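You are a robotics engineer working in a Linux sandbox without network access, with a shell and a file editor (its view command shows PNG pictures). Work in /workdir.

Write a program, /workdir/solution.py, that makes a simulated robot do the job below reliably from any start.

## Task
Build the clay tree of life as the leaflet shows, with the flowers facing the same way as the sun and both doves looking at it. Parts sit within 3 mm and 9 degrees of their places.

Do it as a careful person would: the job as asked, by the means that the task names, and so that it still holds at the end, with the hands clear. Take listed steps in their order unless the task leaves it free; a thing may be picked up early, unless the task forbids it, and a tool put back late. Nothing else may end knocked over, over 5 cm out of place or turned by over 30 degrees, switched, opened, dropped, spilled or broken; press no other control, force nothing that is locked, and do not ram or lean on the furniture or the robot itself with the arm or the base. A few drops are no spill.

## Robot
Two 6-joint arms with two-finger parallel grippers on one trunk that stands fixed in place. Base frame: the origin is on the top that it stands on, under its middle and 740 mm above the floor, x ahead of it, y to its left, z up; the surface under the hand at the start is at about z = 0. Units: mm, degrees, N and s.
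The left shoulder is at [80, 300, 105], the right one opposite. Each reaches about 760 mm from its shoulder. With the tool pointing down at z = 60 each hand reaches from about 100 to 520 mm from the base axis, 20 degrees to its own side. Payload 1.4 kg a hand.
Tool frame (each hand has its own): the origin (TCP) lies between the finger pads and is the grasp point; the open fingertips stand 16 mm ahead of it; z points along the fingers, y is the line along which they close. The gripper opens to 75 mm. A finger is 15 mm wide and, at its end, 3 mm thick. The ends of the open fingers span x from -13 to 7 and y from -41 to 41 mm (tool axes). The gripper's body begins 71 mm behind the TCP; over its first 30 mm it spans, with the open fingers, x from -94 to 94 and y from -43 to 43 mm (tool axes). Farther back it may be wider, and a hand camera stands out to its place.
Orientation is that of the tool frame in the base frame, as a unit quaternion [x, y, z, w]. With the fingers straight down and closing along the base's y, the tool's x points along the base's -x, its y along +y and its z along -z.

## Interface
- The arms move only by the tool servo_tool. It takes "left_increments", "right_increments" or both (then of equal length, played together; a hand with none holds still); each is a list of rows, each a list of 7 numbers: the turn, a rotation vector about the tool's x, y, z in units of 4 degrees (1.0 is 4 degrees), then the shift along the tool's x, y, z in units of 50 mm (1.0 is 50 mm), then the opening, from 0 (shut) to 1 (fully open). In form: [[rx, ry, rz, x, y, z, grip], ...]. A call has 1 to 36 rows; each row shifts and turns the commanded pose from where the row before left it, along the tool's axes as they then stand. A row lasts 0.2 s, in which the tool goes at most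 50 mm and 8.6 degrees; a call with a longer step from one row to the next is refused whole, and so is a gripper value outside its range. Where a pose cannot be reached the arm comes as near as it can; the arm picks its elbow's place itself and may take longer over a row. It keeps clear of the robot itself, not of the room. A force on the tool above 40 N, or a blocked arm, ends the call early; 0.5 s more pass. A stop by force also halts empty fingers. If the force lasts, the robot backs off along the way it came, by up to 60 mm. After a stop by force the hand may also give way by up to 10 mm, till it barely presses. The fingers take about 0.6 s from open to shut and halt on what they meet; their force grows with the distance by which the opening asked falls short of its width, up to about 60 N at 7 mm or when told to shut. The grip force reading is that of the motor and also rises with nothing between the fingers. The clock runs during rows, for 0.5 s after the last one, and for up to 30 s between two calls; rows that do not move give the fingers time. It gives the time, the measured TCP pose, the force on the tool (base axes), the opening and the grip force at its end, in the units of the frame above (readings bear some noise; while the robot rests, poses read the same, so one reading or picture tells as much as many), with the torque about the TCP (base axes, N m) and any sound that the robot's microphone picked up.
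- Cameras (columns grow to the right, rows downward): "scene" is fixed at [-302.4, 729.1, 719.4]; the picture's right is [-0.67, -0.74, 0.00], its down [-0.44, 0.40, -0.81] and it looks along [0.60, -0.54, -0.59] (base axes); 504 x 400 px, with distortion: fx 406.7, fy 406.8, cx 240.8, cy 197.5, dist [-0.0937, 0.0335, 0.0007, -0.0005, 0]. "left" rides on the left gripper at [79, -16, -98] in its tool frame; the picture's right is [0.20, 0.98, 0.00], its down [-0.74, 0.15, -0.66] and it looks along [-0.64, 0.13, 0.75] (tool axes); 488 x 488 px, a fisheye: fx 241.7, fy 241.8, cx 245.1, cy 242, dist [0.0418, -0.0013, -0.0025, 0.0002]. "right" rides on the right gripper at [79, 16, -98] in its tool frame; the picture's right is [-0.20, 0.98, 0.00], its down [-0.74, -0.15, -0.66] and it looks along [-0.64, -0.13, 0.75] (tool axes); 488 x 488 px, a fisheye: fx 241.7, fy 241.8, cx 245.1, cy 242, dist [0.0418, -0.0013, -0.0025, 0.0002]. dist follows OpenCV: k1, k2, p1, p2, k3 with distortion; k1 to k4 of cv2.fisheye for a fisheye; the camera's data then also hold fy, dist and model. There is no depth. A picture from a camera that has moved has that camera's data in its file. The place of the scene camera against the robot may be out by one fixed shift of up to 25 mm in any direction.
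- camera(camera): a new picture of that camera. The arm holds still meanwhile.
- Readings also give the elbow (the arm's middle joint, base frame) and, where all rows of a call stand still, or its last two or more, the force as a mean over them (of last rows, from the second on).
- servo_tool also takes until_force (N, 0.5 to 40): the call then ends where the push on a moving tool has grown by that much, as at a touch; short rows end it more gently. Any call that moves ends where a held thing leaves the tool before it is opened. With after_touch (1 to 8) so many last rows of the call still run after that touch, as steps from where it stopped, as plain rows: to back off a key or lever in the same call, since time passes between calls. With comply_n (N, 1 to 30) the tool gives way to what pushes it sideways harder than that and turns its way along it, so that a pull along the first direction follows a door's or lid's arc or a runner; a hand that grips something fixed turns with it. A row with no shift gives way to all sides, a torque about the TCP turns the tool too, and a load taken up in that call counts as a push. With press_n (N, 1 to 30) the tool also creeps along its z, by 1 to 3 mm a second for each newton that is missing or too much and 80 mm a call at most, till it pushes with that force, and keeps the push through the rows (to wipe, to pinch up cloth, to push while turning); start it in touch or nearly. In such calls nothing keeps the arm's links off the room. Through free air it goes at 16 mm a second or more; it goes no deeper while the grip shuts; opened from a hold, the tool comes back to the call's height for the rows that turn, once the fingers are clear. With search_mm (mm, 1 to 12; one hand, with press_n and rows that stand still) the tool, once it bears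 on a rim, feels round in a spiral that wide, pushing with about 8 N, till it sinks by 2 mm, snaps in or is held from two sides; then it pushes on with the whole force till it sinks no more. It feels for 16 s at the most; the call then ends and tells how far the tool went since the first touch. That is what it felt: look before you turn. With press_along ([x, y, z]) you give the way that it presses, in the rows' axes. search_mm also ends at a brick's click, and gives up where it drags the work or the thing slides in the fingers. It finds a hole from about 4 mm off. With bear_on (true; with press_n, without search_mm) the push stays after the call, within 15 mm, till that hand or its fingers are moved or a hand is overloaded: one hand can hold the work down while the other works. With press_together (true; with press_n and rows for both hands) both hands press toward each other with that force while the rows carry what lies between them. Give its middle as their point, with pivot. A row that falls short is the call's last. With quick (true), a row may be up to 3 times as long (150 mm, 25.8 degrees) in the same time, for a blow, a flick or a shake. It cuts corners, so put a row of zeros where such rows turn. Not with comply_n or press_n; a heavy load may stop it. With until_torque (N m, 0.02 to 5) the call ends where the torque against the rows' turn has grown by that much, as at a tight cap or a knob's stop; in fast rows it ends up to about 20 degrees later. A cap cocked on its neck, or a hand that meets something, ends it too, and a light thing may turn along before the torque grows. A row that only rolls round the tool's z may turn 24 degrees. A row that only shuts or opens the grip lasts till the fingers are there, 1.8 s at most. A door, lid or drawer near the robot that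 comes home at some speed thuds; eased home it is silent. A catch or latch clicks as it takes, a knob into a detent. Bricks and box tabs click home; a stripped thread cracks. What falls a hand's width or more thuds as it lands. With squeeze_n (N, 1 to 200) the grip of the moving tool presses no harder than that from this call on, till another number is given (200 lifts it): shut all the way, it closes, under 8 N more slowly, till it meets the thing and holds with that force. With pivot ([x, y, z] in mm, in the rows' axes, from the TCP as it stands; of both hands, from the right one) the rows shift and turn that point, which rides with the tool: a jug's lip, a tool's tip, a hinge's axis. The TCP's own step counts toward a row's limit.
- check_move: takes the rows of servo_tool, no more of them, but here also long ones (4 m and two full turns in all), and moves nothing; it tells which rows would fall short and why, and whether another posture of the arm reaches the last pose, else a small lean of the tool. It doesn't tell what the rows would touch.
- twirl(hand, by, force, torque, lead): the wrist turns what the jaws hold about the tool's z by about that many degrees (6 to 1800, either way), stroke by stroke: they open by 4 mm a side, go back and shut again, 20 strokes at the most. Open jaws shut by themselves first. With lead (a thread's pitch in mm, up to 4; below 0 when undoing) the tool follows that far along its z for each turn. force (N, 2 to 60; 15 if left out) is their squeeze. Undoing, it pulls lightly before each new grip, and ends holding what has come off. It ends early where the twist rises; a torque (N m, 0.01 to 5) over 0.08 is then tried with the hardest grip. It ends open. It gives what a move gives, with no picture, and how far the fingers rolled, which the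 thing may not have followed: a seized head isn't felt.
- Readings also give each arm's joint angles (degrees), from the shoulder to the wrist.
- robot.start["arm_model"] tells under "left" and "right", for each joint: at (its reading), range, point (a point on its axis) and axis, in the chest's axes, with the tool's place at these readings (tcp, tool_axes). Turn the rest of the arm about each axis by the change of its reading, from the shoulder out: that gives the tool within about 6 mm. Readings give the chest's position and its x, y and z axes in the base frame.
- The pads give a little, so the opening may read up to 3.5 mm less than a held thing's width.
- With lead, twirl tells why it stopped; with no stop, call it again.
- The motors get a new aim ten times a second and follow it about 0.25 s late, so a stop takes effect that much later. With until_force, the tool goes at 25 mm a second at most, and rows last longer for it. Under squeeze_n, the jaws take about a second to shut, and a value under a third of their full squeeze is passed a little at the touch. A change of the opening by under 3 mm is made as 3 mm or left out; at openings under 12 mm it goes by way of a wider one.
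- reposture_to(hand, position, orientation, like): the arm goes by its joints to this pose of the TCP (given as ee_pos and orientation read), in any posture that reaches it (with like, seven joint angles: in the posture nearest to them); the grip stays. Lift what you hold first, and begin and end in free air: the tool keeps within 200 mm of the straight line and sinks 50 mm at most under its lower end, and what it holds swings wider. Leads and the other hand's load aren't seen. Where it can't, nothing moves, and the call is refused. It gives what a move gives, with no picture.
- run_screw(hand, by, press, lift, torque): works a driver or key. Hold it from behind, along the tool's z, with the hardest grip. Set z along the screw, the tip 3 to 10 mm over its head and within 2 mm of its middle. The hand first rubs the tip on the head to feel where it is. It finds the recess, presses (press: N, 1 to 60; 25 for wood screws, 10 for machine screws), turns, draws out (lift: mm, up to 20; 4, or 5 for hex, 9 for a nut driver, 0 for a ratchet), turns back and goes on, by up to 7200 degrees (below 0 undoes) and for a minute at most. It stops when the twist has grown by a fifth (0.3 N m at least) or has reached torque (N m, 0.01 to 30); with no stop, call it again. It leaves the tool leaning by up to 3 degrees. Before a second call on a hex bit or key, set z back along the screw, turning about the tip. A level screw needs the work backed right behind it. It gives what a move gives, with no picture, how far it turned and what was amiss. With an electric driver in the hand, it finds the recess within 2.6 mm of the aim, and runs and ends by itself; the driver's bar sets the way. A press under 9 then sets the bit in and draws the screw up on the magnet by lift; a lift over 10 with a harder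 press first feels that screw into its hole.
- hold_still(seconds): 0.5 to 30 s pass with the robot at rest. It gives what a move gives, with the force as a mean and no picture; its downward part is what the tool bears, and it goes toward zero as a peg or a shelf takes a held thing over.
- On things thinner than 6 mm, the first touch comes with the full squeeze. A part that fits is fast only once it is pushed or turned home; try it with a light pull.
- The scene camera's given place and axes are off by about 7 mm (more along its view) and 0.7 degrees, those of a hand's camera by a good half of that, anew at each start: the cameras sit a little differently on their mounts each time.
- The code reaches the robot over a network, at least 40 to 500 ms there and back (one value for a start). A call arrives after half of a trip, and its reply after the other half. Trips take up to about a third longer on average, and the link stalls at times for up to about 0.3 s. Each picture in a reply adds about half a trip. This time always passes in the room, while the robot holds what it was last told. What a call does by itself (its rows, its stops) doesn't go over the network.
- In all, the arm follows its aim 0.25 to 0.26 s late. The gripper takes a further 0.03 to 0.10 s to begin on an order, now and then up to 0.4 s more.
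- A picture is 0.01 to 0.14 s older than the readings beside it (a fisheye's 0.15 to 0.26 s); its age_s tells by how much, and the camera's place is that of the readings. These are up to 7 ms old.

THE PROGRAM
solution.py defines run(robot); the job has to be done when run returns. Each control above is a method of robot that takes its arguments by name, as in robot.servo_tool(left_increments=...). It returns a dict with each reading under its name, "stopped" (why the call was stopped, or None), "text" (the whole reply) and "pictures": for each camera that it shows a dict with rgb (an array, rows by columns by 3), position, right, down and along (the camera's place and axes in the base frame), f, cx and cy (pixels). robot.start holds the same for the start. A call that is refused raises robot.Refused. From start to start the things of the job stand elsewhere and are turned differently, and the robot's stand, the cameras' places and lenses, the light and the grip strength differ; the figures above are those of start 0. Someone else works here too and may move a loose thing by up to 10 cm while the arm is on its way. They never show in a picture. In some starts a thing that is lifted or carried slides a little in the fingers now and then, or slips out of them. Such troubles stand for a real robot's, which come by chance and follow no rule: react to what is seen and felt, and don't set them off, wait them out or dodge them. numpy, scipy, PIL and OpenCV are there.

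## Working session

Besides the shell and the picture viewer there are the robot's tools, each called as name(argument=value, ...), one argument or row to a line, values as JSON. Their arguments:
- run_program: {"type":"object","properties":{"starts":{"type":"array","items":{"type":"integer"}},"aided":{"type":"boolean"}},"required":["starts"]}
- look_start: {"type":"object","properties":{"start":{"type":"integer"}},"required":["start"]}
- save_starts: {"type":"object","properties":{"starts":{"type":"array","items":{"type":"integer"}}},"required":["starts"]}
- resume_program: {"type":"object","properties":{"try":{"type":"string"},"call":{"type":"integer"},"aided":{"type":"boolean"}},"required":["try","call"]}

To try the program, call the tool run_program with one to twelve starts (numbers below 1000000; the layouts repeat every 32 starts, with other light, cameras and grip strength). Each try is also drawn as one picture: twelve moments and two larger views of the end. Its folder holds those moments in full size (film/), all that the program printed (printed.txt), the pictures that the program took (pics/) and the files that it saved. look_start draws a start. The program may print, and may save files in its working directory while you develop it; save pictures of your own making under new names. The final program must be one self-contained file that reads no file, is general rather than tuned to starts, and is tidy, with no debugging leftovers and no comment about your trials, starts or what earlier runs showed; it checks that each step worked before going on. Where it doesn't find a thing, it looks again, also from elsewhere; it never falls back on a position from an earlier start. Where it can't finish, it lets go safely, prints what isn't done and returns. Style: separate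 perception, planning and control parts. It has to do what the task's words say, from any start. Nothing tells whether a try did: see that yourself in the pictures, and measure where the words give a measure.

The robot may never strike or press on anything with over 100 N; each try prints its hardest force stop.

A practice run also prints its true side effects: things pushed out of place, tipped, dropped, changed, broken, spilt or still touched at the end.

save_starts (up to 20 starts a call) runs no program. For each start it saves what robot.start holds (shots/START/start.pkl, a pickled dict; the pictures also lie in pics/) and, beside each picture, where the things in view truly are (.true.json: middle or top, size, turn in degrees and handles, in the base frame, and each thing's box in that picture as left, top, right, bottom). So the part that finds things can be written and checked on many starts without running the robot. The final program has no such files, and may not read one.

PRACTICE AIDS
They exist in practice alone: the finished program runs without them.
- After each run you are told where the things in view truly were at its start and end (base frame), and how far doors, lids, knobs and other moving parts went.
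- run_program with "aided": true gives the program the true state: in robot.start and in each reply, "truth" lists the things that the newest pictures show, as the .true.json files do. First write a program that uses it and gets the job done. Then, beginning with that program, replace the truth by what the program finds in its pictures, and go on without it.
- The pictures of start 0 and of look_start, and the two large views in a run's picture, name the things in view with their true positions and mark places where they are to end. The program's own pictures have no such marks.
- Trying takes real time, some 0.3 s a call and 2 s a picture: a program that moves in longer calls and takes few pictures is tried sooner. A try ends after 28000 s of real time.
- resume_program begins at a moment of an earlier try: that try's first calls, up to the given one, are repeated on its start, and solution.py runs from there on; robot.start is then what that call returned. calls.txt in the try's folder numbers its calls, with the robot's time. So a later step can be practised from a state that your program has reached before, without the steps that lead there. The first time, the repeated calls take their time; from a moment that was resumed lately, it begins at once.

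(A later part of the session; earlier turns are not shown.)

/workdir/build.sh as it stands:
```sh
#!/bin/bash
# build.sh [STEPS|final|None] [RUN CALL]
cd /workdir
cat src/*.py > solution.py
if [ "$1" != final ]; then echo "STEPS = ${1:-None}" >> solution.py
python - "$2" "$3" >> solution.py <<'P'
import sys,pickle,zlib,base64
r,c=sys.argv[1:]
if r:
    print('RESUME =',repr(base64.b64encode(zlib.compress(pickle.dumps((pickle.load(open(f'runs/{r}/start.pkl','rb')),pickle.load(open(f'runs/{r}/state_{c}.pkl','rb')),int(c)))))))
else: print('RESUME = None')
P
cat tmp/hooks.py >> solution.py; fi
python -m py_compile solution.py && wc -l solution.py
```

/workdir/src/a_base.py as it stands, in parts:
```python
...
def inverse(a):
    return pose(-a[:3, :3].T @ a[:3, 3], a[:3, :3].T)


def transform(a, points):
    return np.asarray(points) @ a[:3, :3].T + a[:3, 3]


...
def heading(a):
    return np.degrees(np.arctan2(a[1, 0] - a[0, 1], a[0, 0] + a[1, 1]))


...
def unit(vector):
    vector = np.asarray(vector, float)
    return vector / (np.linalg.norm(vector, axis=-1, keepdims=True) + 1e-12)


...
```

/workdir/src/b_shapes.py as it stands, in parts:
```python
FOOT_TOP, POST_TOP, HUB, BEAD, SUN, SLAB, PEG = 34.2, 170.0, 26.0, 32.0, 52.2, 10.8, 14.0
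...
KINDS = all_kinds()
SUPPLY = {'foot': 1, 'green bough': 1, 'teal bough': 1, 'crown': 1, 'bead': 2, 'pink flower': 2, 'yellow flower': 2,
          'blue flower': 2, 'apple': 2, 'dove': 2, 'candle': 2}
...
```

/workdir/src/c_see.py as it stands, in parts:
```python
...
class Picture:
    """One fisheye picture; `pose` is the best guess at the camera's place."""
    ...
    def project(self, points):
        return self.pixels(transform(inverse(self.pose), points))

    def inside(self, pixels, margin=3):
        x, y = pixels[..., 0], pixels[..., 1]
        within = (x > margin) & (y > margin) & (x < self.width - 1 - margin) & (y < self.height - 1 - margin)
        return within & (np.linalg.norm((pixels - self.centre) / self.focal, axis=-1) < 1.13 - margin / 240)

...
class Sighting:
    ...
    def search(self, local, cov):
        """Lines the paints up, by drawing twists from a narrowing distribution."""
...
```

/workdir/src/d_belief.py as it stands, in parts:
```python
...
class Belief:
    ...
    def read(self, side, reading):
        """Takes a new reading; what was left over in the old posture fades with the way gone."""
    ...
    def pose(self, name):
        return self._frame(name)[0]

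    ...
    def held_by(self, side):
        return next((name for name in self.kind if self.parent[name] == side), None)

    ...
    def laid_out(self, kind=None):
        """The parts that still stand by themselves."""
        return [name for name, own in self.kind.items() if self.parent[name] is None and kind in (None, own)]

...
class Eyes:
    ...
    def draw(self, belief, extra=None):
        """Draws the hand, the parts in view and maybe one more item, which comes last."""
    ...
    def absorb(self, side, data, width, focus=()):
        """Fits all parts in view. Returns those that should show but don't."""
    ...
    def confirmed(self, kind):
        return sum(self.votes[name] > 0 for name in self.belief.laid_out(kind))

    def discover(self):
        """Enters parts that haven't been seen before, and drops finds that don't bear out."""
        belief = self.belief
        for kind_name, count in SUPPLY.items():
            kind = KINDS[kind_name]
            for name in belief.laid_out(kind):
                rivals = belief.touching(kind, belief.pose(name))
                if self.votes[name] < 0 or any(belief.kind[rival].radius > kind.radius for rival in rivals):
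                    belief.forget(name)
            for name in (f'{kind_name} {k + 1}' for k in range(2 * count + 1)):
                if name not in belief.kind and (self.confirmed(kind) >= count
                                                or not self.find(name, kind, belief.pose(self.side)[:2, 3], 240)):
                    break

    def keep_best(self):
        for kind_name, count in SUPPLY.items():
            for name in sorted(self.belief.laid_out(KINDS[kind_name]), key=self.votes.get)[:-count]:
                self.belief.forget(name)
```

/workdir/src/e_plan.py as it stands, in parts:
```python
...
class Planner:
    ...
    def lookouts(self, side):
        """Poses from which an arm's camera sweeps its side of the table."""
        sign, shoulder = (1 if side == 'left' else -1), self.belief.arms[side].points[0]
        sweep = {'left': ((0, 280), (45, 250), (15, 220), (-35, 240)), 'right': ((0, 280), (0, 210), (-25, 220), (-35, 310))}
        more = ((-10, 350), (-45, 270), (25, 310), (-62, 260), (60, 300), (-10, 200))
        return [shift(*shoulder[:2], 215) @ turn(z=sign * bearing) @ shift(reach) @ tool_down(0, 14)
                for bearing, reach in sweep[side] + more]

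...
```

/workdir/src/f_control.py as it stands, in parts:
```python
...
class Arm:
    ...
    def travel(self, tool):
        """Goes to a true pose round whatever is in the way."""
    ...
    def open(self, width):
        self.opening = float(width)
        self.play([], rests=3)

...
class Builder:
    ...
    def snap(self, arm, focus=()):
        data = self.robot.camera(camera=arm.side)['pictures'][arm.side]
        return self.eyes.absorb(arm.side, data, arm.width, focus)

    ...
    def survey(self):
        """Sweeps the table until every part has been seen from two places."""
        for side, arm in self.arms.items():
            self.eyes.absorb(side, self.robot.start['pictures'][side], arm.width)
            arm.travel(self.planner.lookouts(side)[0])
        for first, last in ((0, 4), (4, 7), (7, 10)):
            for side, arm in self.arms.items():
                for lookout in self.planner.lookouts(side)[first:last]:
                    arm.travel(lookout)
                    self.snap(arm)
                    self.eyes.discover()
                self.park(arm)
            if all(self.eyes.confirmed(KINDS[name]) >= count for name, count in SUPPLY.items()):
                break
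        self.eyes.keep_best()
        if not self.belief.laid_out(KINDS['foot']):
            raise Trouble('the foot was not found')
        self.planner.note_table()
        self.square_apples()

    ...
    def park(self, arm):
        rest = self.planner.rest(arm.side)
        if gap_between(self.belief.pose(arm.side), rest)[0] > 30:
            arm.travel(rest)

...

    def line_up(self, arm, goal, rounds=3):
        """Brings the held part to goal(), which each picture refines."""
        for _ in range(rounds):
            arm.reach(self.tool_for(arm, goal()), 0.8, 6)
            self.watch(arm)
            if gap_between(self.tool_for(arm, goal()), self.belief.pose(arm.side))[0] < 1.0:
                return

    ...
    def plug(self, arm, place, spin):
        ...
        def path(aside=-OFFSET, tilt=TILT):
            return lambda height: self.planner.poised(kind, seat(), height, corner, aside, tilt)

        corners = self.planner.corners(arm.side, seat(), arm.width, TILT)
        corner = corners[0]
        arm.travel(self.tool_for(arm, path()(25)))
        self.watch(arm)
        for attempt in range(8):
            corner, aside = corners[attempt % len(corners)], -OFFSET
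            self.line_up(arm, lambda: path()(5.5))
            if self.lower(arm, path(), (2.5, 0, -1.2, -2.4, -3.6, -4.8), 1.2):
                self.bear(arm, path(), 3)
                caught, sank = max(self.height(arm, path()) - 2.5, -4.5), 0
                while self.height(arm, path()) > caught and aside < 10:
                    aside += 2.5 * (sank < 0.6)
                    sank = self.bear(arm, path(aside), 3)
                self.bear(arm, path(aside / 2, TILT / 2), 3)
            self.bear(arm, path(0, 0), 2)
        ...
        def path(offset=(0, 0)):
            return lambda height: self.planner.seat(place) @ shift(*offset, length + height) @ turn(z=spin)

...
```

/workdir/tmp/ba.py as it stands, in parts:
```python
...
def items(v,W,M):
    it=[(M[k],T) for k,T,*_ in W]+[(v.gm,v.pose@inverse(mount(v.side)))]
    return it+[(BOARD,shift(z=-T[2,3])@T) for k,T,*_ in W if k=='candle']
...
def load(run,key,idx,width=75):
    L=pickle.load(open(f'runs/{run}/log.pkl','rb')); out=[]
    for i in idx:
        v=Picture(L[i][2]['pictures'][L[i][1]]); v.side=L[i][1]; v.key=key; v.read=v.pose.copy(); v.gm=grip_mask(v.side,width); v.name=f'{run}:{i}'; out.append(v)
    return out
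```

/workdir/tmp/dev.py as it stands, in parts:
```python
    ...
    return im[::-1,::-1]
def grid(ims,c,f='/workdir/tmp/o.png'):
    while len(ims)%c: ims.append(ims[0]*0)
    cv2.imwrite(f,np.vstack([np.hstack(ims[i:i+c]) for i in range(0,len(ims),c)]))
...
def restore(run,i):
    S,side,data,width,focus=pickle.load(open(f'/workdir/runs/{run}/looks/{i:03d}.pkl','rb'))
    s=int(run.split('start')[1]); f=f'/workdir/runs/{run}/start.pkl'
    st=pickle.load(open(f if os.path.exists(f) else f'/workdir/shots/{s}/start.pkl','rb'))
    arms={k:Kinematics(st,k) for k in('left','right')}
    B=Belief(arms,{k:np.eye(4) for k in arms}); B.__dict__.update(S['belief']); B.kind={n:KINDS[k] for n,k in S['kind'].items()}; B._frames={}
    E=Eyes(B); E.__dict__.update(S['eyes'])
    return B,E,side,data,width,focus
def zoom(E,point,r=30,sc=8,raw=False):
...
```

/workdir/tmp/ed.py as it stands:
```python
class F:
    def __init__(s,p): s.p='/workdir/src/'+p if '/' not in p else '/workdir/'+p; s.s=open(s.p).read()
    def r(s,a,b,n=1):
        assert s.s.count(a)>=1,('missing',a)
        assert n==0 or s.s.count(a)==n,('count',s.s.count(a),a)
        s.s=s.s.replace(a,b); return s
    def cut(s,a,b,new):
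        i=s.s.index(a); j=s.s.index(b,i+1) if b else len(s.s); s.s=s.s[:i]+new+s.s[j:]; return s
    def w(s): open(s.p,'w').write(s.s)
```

```bash
cd /workdir; cat > tmp/s.py <<'E'
import sys,re,glob
for pat in sys.argv[1:]:
  for d in sorted(glob.glob(f'/workdir/runs/{pat}*')):
    print('==',d.split('/')[-1]); cur=None
    def flush(c,n):
        if c: print(f"{c['n']:>4} {c['t']} | {n-c['n']} calls, tries {c['a']} Fmax {c['F']:.0f} | {' | '.join(c['x'])}")
    for l in open(d+'/log.txt'):
        m=re.match(r'(\d+) (.*)',l)
        if not m: print(l.rstrip()[:200]); continue
        n,t=int(m[1]),m[2]
        if t.startswith('FILL'): flush(cur,n); cur=dict(n=n,t=t[5:].split('[')[0].strip(),a=0,F=0,x=[])
        elif cur is None:
            if 'TROUBLE' in t or 'REPLY' in t: print(l.rstrip()[:200])
        elif t.startswith('PLAN'): p=t.split('] ')[1].replace('yaw ','y').replace('pitch ','p').replace('spin ','s').replace('score ',''); cur['x'].append(('L ' if ' left ' in t else 'R ')+p)
        elif t=='line_up': cur['a']+=1
        elif t.startswith('PLACED'): cur['x'].append(re.sub(r' +',' ',t[t.index('['):]).replace('[ ','[').replace(' ]',']'))
        elif t.startswith(('TROUBLE','REPLY','found','forget','NOTE')): cur['x'].append(t[:150])
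        else:
            m=re.search(r' F (\S+),(\S+),(\S+) ',t)
            if m: cur['F']=max(cur['F'],sum(float(v)**2 for v in m.groups())**.5)
    flush(cur,n)
E
cat > tmp/e1.py <<'E'
import sys; sys.path.insert(0,'/workdir/tmp')
from ed import F
f=F('f_control.py')
f.cut("        for first, last in ((0, 4)","        self.eyes.keep_best()",'''        for first, last in ((0, 4), (4, 6), (6, 8), (8, 10)):
            for side, arm in self.arms.items():
                if first == 0 or side in self.eyes.unsure_sides():
                    for lookout in self.planner.lookouts(side)[first:last]:
                        arm.travel(lookout)
                        self.snap(arm)
                        self.eyes.discover()
                    self.park(arm)
''')
f.r("def line_up(self, arm, goal, rounds=3):","def line_up(self, arm, goal, within=0.8, rounds=3):").r("goal()), 0.8, 6)","goal()), within, 6)").r("self.belief.pose(arm.side))[0] < 1.0:\n                return","self.belief.pose(arm.side))[0] < within + 0.4:\n                return").r("self.line_up(arm, lambda: path()(5.5))","self.line_up(arm, lambda: path()(5.5), 1.2)")
f.w()
f=F('d_belief.py')
f.r('''    def discover(self):''','''    def unsure_sides(self):
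        """The sides of the table on which a part may still have to be found or confirmed."""
        sides = set()
        for kind, count in ((KINDS[name], count) for name, count in SUPPLY.items()):
            if self.confirmed(kind) < count:
                names = self.belief.laid_out(kind)
                sides |= {'left' if self.belief.pose(name)[1, 3] > 0 else 'right' for name in names}
                sides |= set(self.belief.arms) if len(names) < count else set()
        return sides

    def discover(self):''')
f.w()
E
python tmp/e1.py; ./build.sh None 015_start2 106
```

```text
1866 solution.py
```

resume_program(
  try="015_start2",
  call=106,
)

```text
start 2: the program ran to its end; ended at 1453 s after 603 calls; force stops 0; side effects: tree blue0 is still touched; picture: runs/017_start2/film.png
truly, at the start (base frame, mm): green bough middle [365.0, 369.0, 32.0], turned -91.0 degrees; teal bough middle [224.0, 301.0, 26.0], turned -91.0 degrees; sun crown middle [171.0, 444.0, 48.0], turned -91.0 degrees; orange bead middle [247.0, 485.0, 25.0], turned -91.0 degrees; orange bead middle [246.0, 413.0, 25.0], turned -91.0 degrees; candle middle [374.0, -179.0, 44.0], turned -91.0 degrees; candle middle [372.0, -323.0, 44.0], turned -91.0 degrees; pink flower middle [310.0, -322.0, 34.0], turned -91.0 degrees; pink flower middle [188.0, -176.0, 34.0], turned -91.0 degrees; red clay apple middle [312.0, -178.0, 31.0], turned -91.0 degrees; red clay apple middle [186.0, -319.0, 31.0], turned -91.0 degrees; yellow flower middle [249.0, -249.0, 34.0], turned -91.0 degrees; yellow flower middle [250.0, -177.0, 34.0], turned -91.0 degrees; blue flower middle [187.0, -247.0, 34.0], turned -91.0 degrees; blue flower middle [311.0, -250.0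, 34.0], turned -91.0 degrees; white dove middle [373.0, -251.0, 32.0], turned -91.0 degrees
truly, at the end (base frame, mm): green bough middle [220.0, 90.0, 57.0], turned -90.0 degrees; teal bough middle [220.0, 90.0, 109.0], turned -90.0 degrees; sun crown middle [171.0, 444.0, 48.0], turned -91.0 degrees; orange bead middle [247.0, 485.0, 25.0], turned -91.0 degrees; orange bead middle [220.0, 90.0, 76.0], turned 160.0 degrees; candle middle [220.0, -33.0, 106.0], turned -92.0 degrees; candle middle [220.0, 213.0, 106.0], turned -78.0 degrees; pink flower middle [219.0, 10.0, 79.0], turned -90.0 degrees; pink flower middle [220.0, 170.0, 79.0], turned -90.0 degrees; red clay apple middle [281.0, 90.0, 76.0], turned -90.0 degrees; red clay apple middle [158.0, 90.0, 76.0], turned -1.0 degrees; yellow flower middle [189.0, 142.0, 137.0], turned -90.0 degrees; yellow flower middle [189.0, 38.0, 137.0], turned -90.0 degrees; blue flower middle [253.0, 36.0, 162.0], turned 91.0 degrees; blue flower middle [251.0, 142.0, 137.0], turned -90.0 degrees; white dove middle [373.0, -251.0, 32.0], turned -91.0 degrees
TROUBLE in plug the blue flower would not go in
Stopped, since the blue flower would not go in. Not done: blue flower, bead, crown, dove, dove
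calls 709 looks 100 real 800 cpu 108
```

```bash
cd /workdir; python tmp/s.py 017; tac runs/017_start2/log.txt | sed '/FILL/q' | tac | head -75 | cut -c1-200
```

```text
== 017_start2
 106 apple | 38 calls, tries 1 Fmax 7 | R y15 p20 s0 -0.98 | [0.1 0.1 0.4] [-0.3 0.3 -0.2] holder [0.1 0. -0.1]
 144 apple | 40 calls, tries 1 Fmax 8 | R y45 p10 s90 -1.06 | [-0. 0.2 0.6] [-0.2 -0.2 0.4] holder [0.2 -0.1 0.6]
 184 pink flower | 41 calls, tries 1 Fmax 8 | L y-90 p25 s0 -0.72 | [-0.2 -0. 0.7] [-2. -0.2 -0.3] holder [0. 0. -0.1]
 225 pink flower | 44 calls, tries 1 Fmax 7 | R y90 p25 s0 -0.61 | [-0.1 0.1 1.] [2.4 -0.4 -0.2] holder [-0. -0. 0.2]
 269 candle | 32 calls, tries 1 Fmax 5 | R y60 p40 s15 -0.45 | [-0.2 0. -0.3] [0.3 -0. 14.7] holder [0.2 -0.1 0.]
 301 candle | 36 calls, tries 1 Fmax 5 | R y75 p25 s0 -0.16 | [-0.3 0.1 -0.3] [0.3 0.1 -0.2] holder [0.1 -0.1 -0.1]
 337 bead | 53 calls, tries 1 Fmax 11 | L y-75 p-25 s-105 -0.98 | [0.2 -0.2 0.1] [-0.4 0.3 -104.7] holder [0.2 0.2 -0.8]
 390 teal bough | 45 calls, tries 1 Fmax 11 | L y-31 p25 s0 -0.13 | [0.2 -0.4 -0.5] [-0.2 -0.1 -0.3] holder [0.2 0.4 -0.8]
 435 yellow flower | 38 calls, tries 1 Fmax 11 | R y90 p30 s0 -0.72 | [-0.3 0.3 1.] [0.2 0.7 -0.1] holder [0.3 -0.6 -0.2]
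 473 yellow flower | 32 calls, tries 1 Fmax 7 | R y90 p25 s0 -0.57 | [-0.2 0.1 0.4] [1.8 0.4 -0.5] holder [0.2 -0.3 -0.2]
 505 blue flower | 35 calls, tries 1 Fmax 12 | R y90 p35 s0 -0.85 | [-0.2 -0.1 0.8] [-0. 0.1 0.9] holder [0.4 0. 0.1]
 540 blue flower | 169 calls, tries 8 Fmax 11 | R y90 p10 s0 -1.24 | TROUBLE in plug the blue flower would not go in
540 FILL blue flower [ 31.1 -52.1  32.3] time 1193.3
540 PLAN blue flower 2 right [ 0  0 23] yaw 90 pitch 10 spin 0 score -1.24
540 pick
542    r 34 173.6,-248.1,91.6 lag 0.7,1.5,-1.6 F 1,0,0 w 26.0 
543 look 84 right absent [] ri:82/85 do2:90/84 blfl2:75/90 do1:67/84 
544    r 1 172.0,-245.4,70.9 lag 1.1,-0.4,-0.9 F -0,0,1 w 26.0 
545 look 85 right absent [] ri:90/88 blfl2:71/92 do2:85/80 do1:71/81 
546    r 1 173.8,-245.5,50.0 lag -0.9,0.1,-0.0 F -0,-0,0 w 26.0 
547 look 86 right absent [] ri:90/94 blfl2:68/86 do1:77/81 do2:86/92 
548    r 0 173.3,-245.6,49.7 lag -0.3,0.1,0.5 F -1,0,1 w 11.2 
549    r 1 173.6,-245.9,80.3 lag -0.6,0.4,1.3 F -0,0,-1 w 11.2 
550 look 87 right absent [] blfl2:61/92 do2:92/88 do1:80/95 inhand 1.6,-0.1,27.8
550 plug
552    r 31 238.8,29.9,192.0 lag 1.0,1.5,-1.8 F -1,-0,0 w 11.2 tip 0.4,0.0,27.1 lean -4.9,-5.2 yaw -0.6 
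553 look 88 right absent [] blfl2:57/92 fo1:77/79 tebo1:88/92 grbo1:72/75 yefl2:50/78 ca2:96/99 pifl1:79/95 ap1:74/93 yefl1:78/81 ap2:79/90 be2:82/87 ca1:59/100 tip 1.0,-0.1,26.6 lean -4.9,-5.8 yaw -0
553 line_up
554    r lag 0.1,0.0,-0.0 F 1,1,1 w 11.2 tip 1.0,1.4,5.7 lean -4.7,-4.8 yaw 0.2 
555 look 89 right absent [] blfl2:64/82 fo1:80/80 tebo1:84/91 grbo1:70/82 yefl2:47/79 ca2:97/99 pifl1:72/96 yefl1:70/80 be2:82/92 ap1:81/88 ap2:76/77 tip 2.0,4.5,1.3 lean -4.6,-3.9 yaw 1.5 inhand -0.8
556    r lag -0.7,-0.1,1.3 F 1,2,1 w 11.2 tip 2.1,1.4,4.3 lean -5.1,-4.8 yaw 0.9 
557    r lag -0.3,-1.2,-2.2 F -1,-1,-1 w 11.2 tip 1.8,2.8,7.7 lean -5.1,-5.2 yaw -0.3 
558    r lag 0.9,1.7,1.9 F 1,2,1 w 11.2 tip 0.5,-0.6,3.7 lean -4.9,-4.6 yaw -0.3 
559    r lag -0.7,0.1,-0.6 F -1,-0,-1 w 11.2 tip 2.1,1.5,6.1 lean -5.1,-5.1 yaw -0.3 
560 look 90 right absent [] blfl2:62/85 fo1:83/80 tebo1:86/91 grbo1:77/86 yefl2:57/78 ca2:97/100 pifl1:73/96 yefl1:78/82 be2:82/91 ap2:85/86 ap1:72/91 tip 1.1,2.5,5.2 lean -4.9,-5.2 yaw -0.4 inhand -1
560 lower
561    r lag -0.1,-0.0,-0.4 F 0,1,1 w 11.2 tip 1.6,1.4,3.0 lean -4.9,-4.9 yaw -0.1 
562    r lag -0.1,-0.2,-0.6 F 1,1,0 w 11.2 tip 1.6,1.6,0.6 lean -4.9,-4.8 yaw -0.1 
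563    r lag -0.1,-0.6,-0.3 F 0,0,-0 w 11.2 tip 1.6,1.9,-0.9 lean -4.9,-4.8 yaw -0.2 
564    r lag 0.1,0.0,0.3 F 1,3,1 w 11.2 tip 1.3,1.1,-2.6 lean -4.7,-4.7 yaw -0.2 
565    r lag -0.0,0.4,-0.2 F 1,2,2 w 11.2 tip 1.4,0.7,-3.4 lean -4.8,-4.6 yaw -0.2 
566    r lag -0.1,0.3,-0.3 F 1,2,3 w 11.2 tip 1.5,0.8,-4.5 lean -4.9,-4.6 yaw -0.0 
567    r lag -1.2,-0.7,-0.7 F -1,-2,-0 w 11.2 tip 1.2,0.6,-5.0 lean -0.3,-0.4 yaw 0.4 
567 push_home
568    r lag -0.6,-1.4,-2.1 F 1,2,5 w 11.2 tip 0.3,1.0,-5.4 lean -0.3,-0.4 yaw 0.6 
569    r lag -1.1,-1.9,-3.1 F 1,1,6 w 11.2 tip 0.4,0.9,-6.0 lean -0.0,-0.1 yaw 0.5 
570    r lag -1.2,-1.9,-3.7 F 1,1,6 w 11.2 tip 0.4,0.9,-6.0 lean -0.0,-0.1 yaw 0.5 
571    r lag -0.5,-2.8,-4.5 F -1,-2,4 w 11.2 tip -0.4,1.4,-6.4 lean -0.1,0.1 yaw 0.6 
572    r lag 0.3,-1.7,-0.8 F -0,1,4 w 11.2 tip -0.1,1.6,-5.9 lean -0.2,0.1 yaw 0.6 
573    r lag -0.9,-2.8,-1.4 F -0,-3,-2 w 11.2 tip 1.2,3.3,7.2 lean -0.4,-0.7 yaw 0.5 
573 line_up
574    r lag 0.5,2.4,0.8 F 1,3,1 w 11.2 tip -2.0,-1.6,4.8 lean 5.2,-4.2 yaw -0.5 
575    r lag 0.1,0.6,0.2 F -1,-2,-1 w 11.2 tip -1.6,0.8,5.3 lean 5.1,-5.0 yaw 0.2 
576 look 91 right absent [] blfl2:64/90 fo1:84/84 tebo1:86/90 grbo1:74/83 yefl2:67/77 ca2:97/100 pifl1:68/95 ap1:79/94 yefl1:70/75 be2:94/93 tip -1.8,1.0,4.7 lean 5.1,-4.9 yaw 0.2 inhand -1.5,-0.8,33.
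576 lower
577    r lag -0.3,-0.3,-0.6 F 1,2,1 w 11.2 tip -1.2,1.7,3.2 lean 5.1,-4.8 yaw 0.2 
578    r lag 0.7,-0.8,1.2 F 2,2,1 w 11.2 tip -2.0,2.0,-1.2 lean 4.9,-4.8 yaw 0.2 
579    r lag 1.4,-1.0,1.2 F 1,2,2 w 11.2 tip -2.6,2.3,-2.5 lean 4.9,-4.8 yaw 0.3 
580    r lag 0.8,-0.7,1.1 F 2,2,2 w 11.2 tip -2.1,1.9,-3.5 lean 4.9,-4.8 yaw 0.3 
581    r lag 1.1,-0.7,0.4 F 1,2,1 w 11.2 tip -2.3,1.8,-4.0 lean 4.8,-4.7 yaw 0.3 
582    r lag 1.0,-0.0,-0.4 F 2,2,3 w 11.2 tip -2.1,1.4,-4.4 lean 4.7,-4.9 yaw 0.3 
583    r lag 1.4,-1.6,-1.1 F -0,-0,1 w 11.2 tip -1.8,1.5,-4.6 lean 0.2,-0.3 yaw 0.2 
583 push_home
584    r lag 1.0,-1.6,-1.3 F 0,1,6 w 11.2 tip -1.5,1.0,-5.7 lean 0.2,-0.2 yaw 0.2 
585    r lag 0.9,-1.5,-2.1 F 2,2,7 w 11.2 tip -1.4,0.9,-6.1 lean 0.1,-0.3 yaw 0.2 
586    r lag 0.5,-1.8,-3.3 F -2,-1,5 w 11.2 tip -1.2,0.7,-6.5 lean -0.0,-0.2 yaw 0.2 
587    r lag 0.2,-1.9,-4.6 F 0,1,11 w 11.2 tip -1.2,0.4,-6.8 lean -0.0,-0.2 yaw 0.1 
588    r lag 0.9,-0.9,-1.3 F 0,2,5 w 11.2 tip -1.0,0.9,-5.8 lean -0.0,-0.2 yaw 0.1 
589    r lag -0.2,-2.6,-0.1 F -0,-2,-1 w 11.2 tip 0.3,3.0,6.0 lean -0.1,-0.6 yaw 0.2 
589 line_up
590    r lag 1.4,0.9,2.1 F 1,2,0 w 11.2 tip -0.3,-0.1,3.5 lean -4.4,-4.2 yaw -0.0 
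591    r lag 0.1,1.1,-0.2 F 0,-1,-0 w 11.2 tip 1.4,0.3,5.8 lean -5.1,-4.9 yaw -0.1 
592 look 92 right absent [] blfl2:55/82 fo1:84/81 tebo1:89/92 grbo1:75/85 yefl2:55/80 ca2:97/100 pifl1:74/95 yefl1:72/86 be2:87/90 ap2:76/85 ap1:80/88 tip 1.8,-0.1,4.8 lean -4.8,-5.1 yaw -0.3 inhand -
593    r lag 0.5,-0.1,-0.7 F -0,-1,-1 w 11.2 tip 0.8,2.0,6.2 lean -4.9,-5.4 yaw -0.0 
594 look 93 right absent [] blfl2:65/83 fo1:86/78 tebo1:86/90 grbo1:81/86 yefl2:75/80 ca2:97/99 pifl1:77/97 yefl1:75/88 be2:82/91 ap2:78/87 ap1:73/91 tip 1.0,2.0,6.4 lean -4.9,-5.5 yaw -0.2 inhand -1.
594 lower
595    r lag 0.2,0.0,-1.0 F 0,0,0 w 11.2 tip 1.3,1.5,3.6 lean -5.0,-5.0 yaw -0.3 
596    r lag -0.6,-0.7,0.2 F 0,1,1 w 11.2 tip 1.9,2.0,-0.2 lean -5.0,-4.8 yaw 0.1 
597    r lag -0.3,-0.3,0.9 F 2,1,1 w 11.2 tip 1.6,1.5,-2.1 lean -4.8,-4.6 yaw 0.1 
598    r lag -0.4,0.2,1.7 F -1,1,2 w 11.2 tip 1.8,0.9,-4.1 lean -5.0,-4.6 yaw -0.0 
599    r lag -0.4,0.0,0.7 F 0,0,0 w 11.2 tip 1.9,1.1,-4.3 lean -5.0,-4.6 yaw -0.0 
600    r lag -0.2,0.1,0.1 F 1,0,2 w 11.2 tip 1.8,1.0,-4.8 lean -5.1,-4.5 yaw 0.1 
601    r lag -2.3,-0.6,0.1 F -1,-3,-0 w 11.2 tip 2.6,0.2,-6.1 lean -0.7,0.1 yaw 0.0 
601 push_home
602    r lag -2.4,-0.8,-1.8 F -1,-1,2 w 11.2 tip 2.4,-0.2,-6.8 lean -0.6,0.4 yaw 0.0 
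603    r lag -2.4,-0.9,-2.4 F -1,-2,2 w 11.2 tip 2.4,-0.2,-6.8 lean -0.6,0.4 yaw 0.0 
604    r lag -2.9,-1.1,-3.1 F 1,2,10 w 11.2 tip 2.5,-0.2,-7.4 lean -0.6,0.3 yaw -0.1 
```

```bash
cd /workdir; cat > tmp/z2.py <<'E'
exec(open('tmp/dev.py').read())
run=sys.argv[1]; ims=[]; raws=[]
for i in eval(sys.argv[2]):
    B,E,side,data,w,f=restore(run,i); E.absorb(side,data,w,f); n=B.held_by(side) or (f[0] if f else None)
    if len(sys.argv)>4: n=sys.argv[4]
    r=int(sys.argv[3]); pt=transform(B.pose(n),(0,0,8)); print(i,n,B.local[n][:3,3],E.fits[n][3:] if n in E.fits else None,E.faces.get(n))
    ims.append(zoom(E,pt,r,240//r)); raws.append(zoom(E,pt,r,240//r,True))
grid(raws+ims,len(ims))
E
python tmp/z2.py 017_start2 "[85,88,89,90]" 60; python - <<'E'
import pickle,glob
last=None
for f in sorted(glob.glob('/workdir/runs/017_start2/looks/*.pkl')):
    S=pickle.load(open(f,'rb'))[0]; v={k:round(float(x),1) for k,x in S['eyes']['faces'].items() if 'flower' in k or 'crown' in k}
    import numpy as np
    h=S['belief']['local']['blue flower 2']; o=(v['blue flower 2'],round(np.degrees(np.arctan2(h[1,0],h[0,0]))/10))
    if o!=last: print(f[-7:],o,v if f.endswith(('001.pkl','084.pkl')) else '')
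    last=o
E
```

```text
85 blue flower 2 [ 172.65 -248.36   22.21] (np.float64(0.7110386484696206), np.float64(0.9208333333333333)) 2.331732527117414
88 blue flower 2 [ 1.57 -0.07 27.85] (np.float64(0.5725067961881382), np.float64(0.9166666666666666)) 2.331732527117414
89 blue flower 2 [-0.78 -0.58 32.58] (np.float64(0.635221715482196), np.float64(0.8208333333333333)) 2.331732527117414
90 blue flower 2 [-1.27 -0.72 33.22] (np.float64(0.6242120068826712), np.float64(0.8458333333333333)) 2.331732527117414
001.pkl (0.0, 0) {'crown 1': 0.0, 'pink flower 1': 1.4, 'yellow flower 1': 0.0, 'yellow flower 2': 0.0, 'blue flower 1': 2.5, 'pink flower 2': 0.0, 'blue flower 2': 0.0}
010.pkl (0.5, 0) 
011.pkl (1.0, 0) 
025.pkl (0.5, 0) 
073.pkl (0.0, 0) 
078.pkl (-0.5, 0) 
079.pkl (1.1, 18) 
080.pkl (1.8, 18) 
081.pkl (2.3, 18) 
087.pkl (2.3, -9) 
```

View /workdir/tmp/o.png

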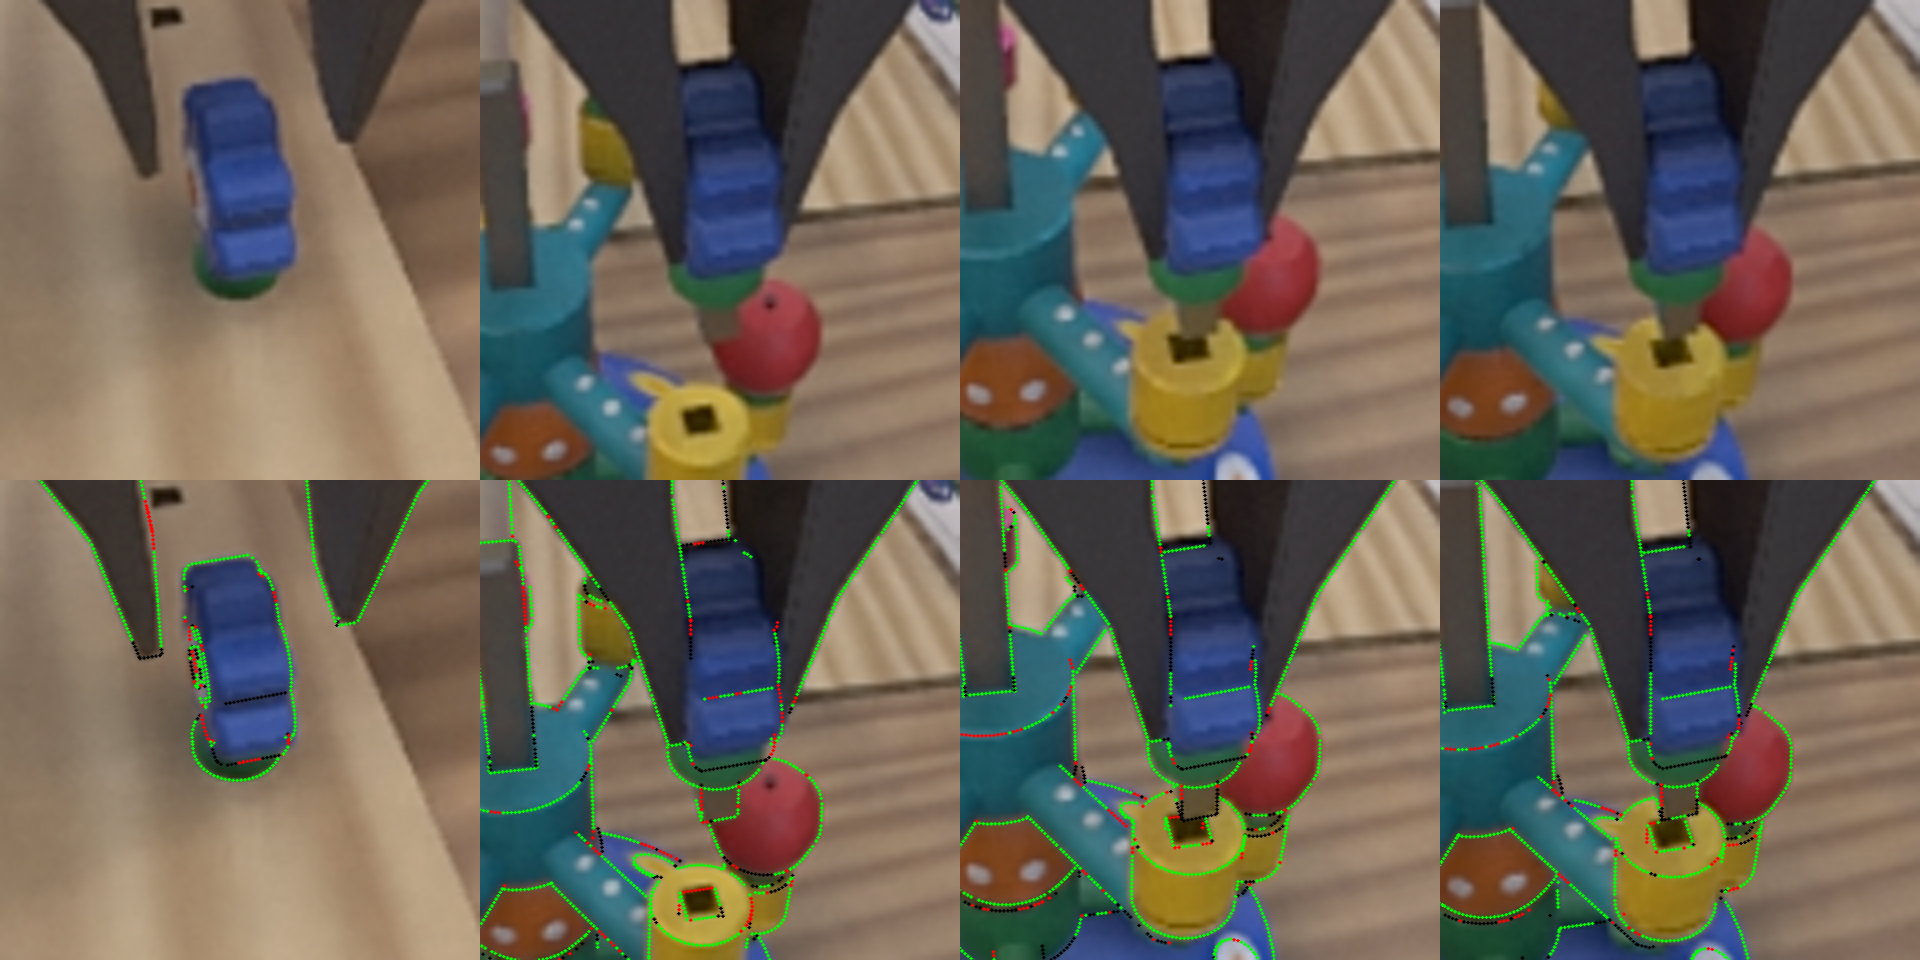

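```bash
cd /workdir; cat > tmp/z3.py <<'E'
exec(open('tmp/dev.py').read())
run=sys.argv[1]; ims=[]; n=sys.argv[3]
for i in eval(sys.argv[2]):
    B,E,side,data,w,f=restore(run,i); a=E.faces[n]; E.absorb(side,data,w,f)
    c=transform(inverse(B.pose(n)),B.pose(side+' camera')[:3,3]); print(i,B.pose(side+' camera')[:3,3].round(),B.pose(n)[:3,3].round(),round(heading(B.pose(n))),'eye',c.round(),'%.2f -> %.2f'%(a,E.faces[n]))
    ims.append(zoom(E,transform(B.pose(n),(0,0,18)),24,7,True))
grid(ims,5)
E
python tmp/z3.py 017_start2 "[9+1,11,24,72,77,78,79,80,84,85]" "blue flower 2"
```

```text
10 [  82. -373.  127.] [ 173. -248.   22.] -2 eye [ -86. -128.  104.] 0.46 -> 0.95
11 [  82. -373.  157.] [ 173. -248.   22.] -2 eye [ -85. -128.  136.] 0.95 -> 0.95
24 [ 268. -442.  102.] [ 173. -248.   22.] -2 eye [ 103. -190.   79.] 0.95 -> 0.49
72 [ 212. -297.  102.] [ 172. -248.   22.] -2 eye [ 41. -47.  79.] 0.49 -> 0.01
77 [ 269. -379.  125.] [ 172. -248.   22.] -2 eye [ 101. -127.  103.] 0.01 -> -0.54
78 [ 270. -378.  100.] [ 173. -248.   22.] 178 eye [-102.  126.   78.] -0.54 -> 1.14
79 [ 270. -378.   80.] [ 173. -249.   22.] 178 eye [-102.  126.   58.] 1.14 -> 1.75
80 [ 271. -379.  111.] [ 173. -249.   22.] 178 eye [-102.  127.   89.] 1.75 -> 2.33
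84 [ 199. -152.  172.] [ 173. -248.   22.] 178 eye [-22. -98. 150.] 2.33 -> 2.33
85 [ 198. -150.  152.] [ 173. -248.   22.] 178 eye [-21. -99. 129.] 2.33 -> 2.33
```

View /workdir/tmp/o.png

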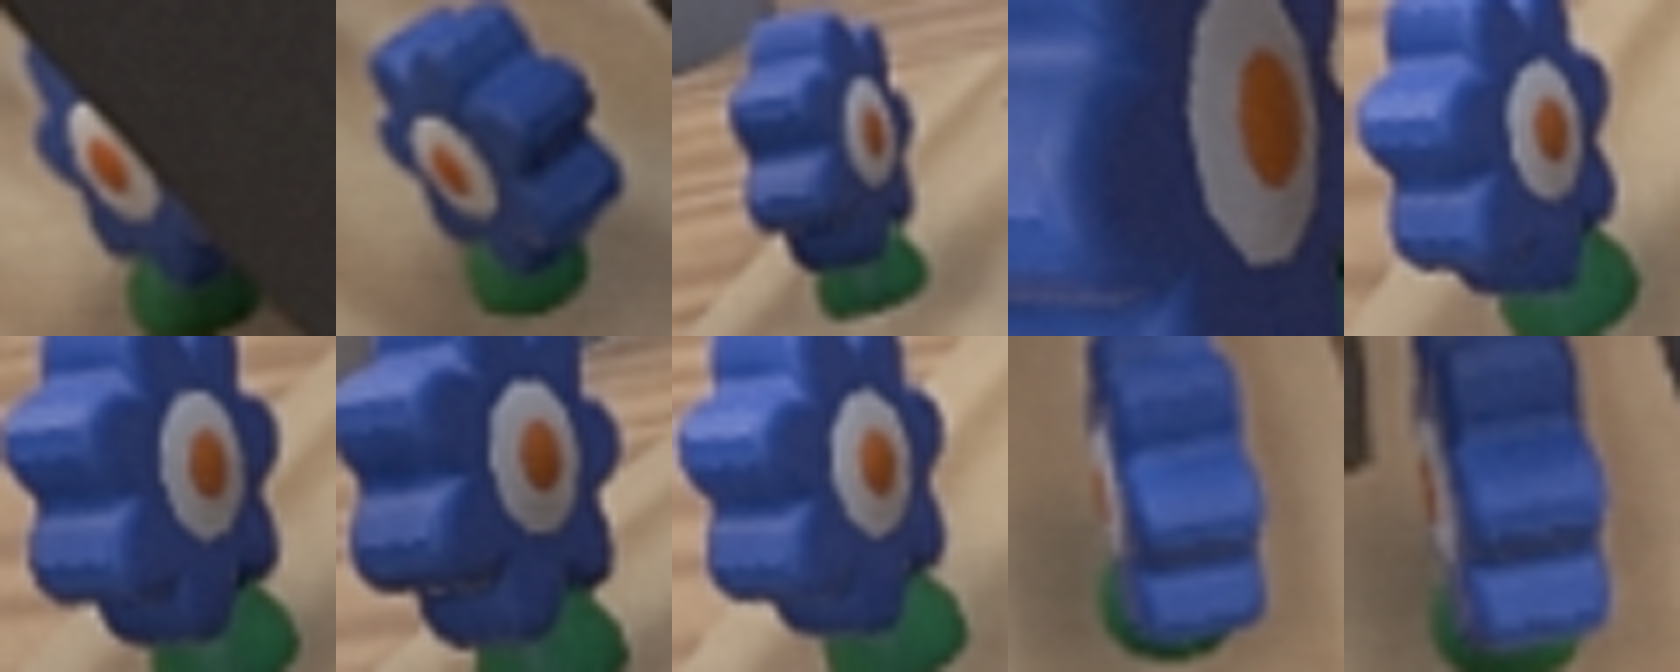

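```bash
cd /workdir; cat > tmp/z4.py <<'E'
exec(open('tmp/dev.py').read())
c=[]
for run in ('015_start1','015_start2','017_start2'):
  for f in sorted(glob.glob(f'runs/{run}/looks/*.pkl')):
    i=int(f[-7:-4]); B,E,side,data,w,_=restore(run,i)
    if 'crown 1' not in B.kind or side!='left': continue
    p=Picture(data,np.zeros(3)); p.pose=B.pose(side+' camera'); pt=transform(B.pose('crown 1'),(0,0,45)); e=transform(inverse(B.pose('crown 1')),p.pose[:3,3])-(0,0,52)
    px=p.project(pt)
    if p.inside(px,25) and np.linalg.norm(e)<330:
        q=np.clip(np.int32(px),50,437); c.append((unit(e)[0],cv2.resize(p.rgb[q[1]-50:q[1]+50,q[0]-50:q[0]+50,::-1][::-1,::-1],(300,300),interpolation=cv2.INTER_CUBIC)))
c.sort(key=lambda a:a[0]); print([round(a[0],2) for a in c])
grid([a[1] for a in c[:3]+c[-3:]],6)
E
python tmp/z4.py
```

```text
[np.float64(0.08), np.float64(0.34), np.float64(0.36), np.float64(0.39), np.float64(0.46)]
```

View /workdir/tmp/o.png

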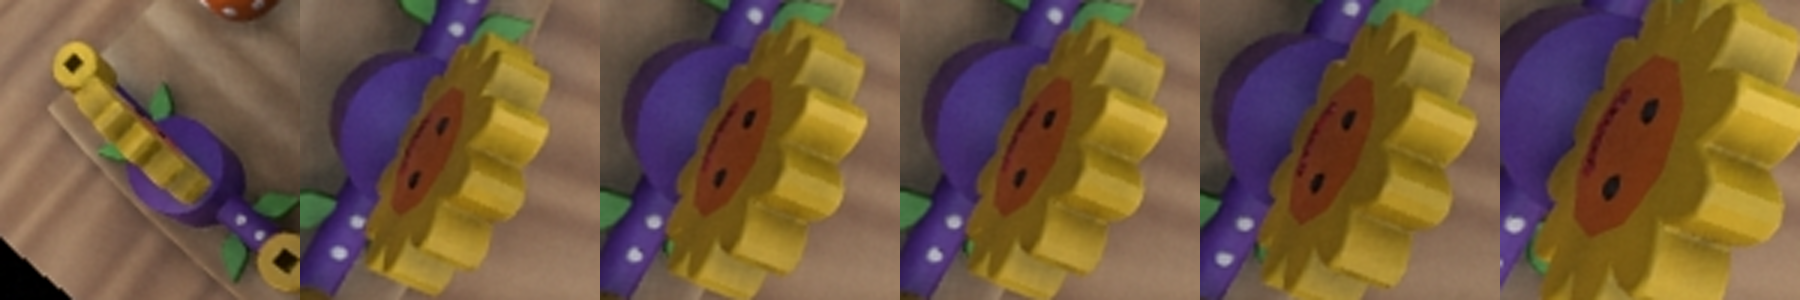

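```bash
cd /workdir; cat > tmp/t6.py <<'E'
exec(open('tmp/dev.py').read())
# colour of pegs and post
for run in ('017_start2','015_start1'):
  for f in sorted(glob.glob(f'runs/{run}/looks/*.pkl'))[::3]:
    i=int(f[-7:-4]); B,E,side,data,w,fo=restore(run,i); n=B.held_by(side)
    if not n or B.kind[n].stem!=PEG or B.kind[n].name=='candle': continue
    E.absorb(side,data,w,fo); names,d=E.draw(B); out=[]
    for m in (n,'foot 1'):
        if m in names:
            k=cv2.erode(((d.item==names.index(m))&(d.paint==STEEL)).astype(np.uint8),np.ones((3,3)))>0
            out.append((int(k.sum()),np.median(E.picture.rgb[k],0) if k.any() else None))
    print(i,n,out)
E
python tmp/t6.py
```

```text
4 apple 1 [(89, array([60., 46., 33.])), (0, None)]
13 apple 2 [(65, array([64., 52., 37.])), (4859, array([72., 62., 53.]))]
19 pink flower 2 [(94, array([68., 51., 39.])), (299, array([60., 51., 45.]))]
25 pink flower 1 [(103, array([74., 59., 49.])), (40, array([82. , 72. , 61.5]))]
67 yellow flower 1 [(118, array([57., 56., 55.])), (2394, array([70., 63., 56.]))]
73 yellow flower 2 [(101, array([77., 62., 49.])), (0, None)]
82 blue flower 1 [(130, array([59., 49., 44.])), (3227, array([62., 51., 47.]))]
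88 blue flower 2 [(46, array([64.5, 51. , 38. ])), (570, array([53., 48., 44.]))]
91 blue flower 2 [(39, array([60., 48., 36.])), (637, array([54., 45., 39.]))]
94 blue flower 2 [(39, array([69., 55., 41.])), (635, array([63., 53., 47.]))]
97 blue flower 2 [(40, array([67., 53., 39.])), (607, array([59., 50., 44.]))]
100 blue flower 2 [(40, array([68., 54., 41.])), (645, array([62., 51., 46.]))]
31 apple 1 [(201, array([74., 62., 48.])), (3071, array([71., 60., 52.]))]
```

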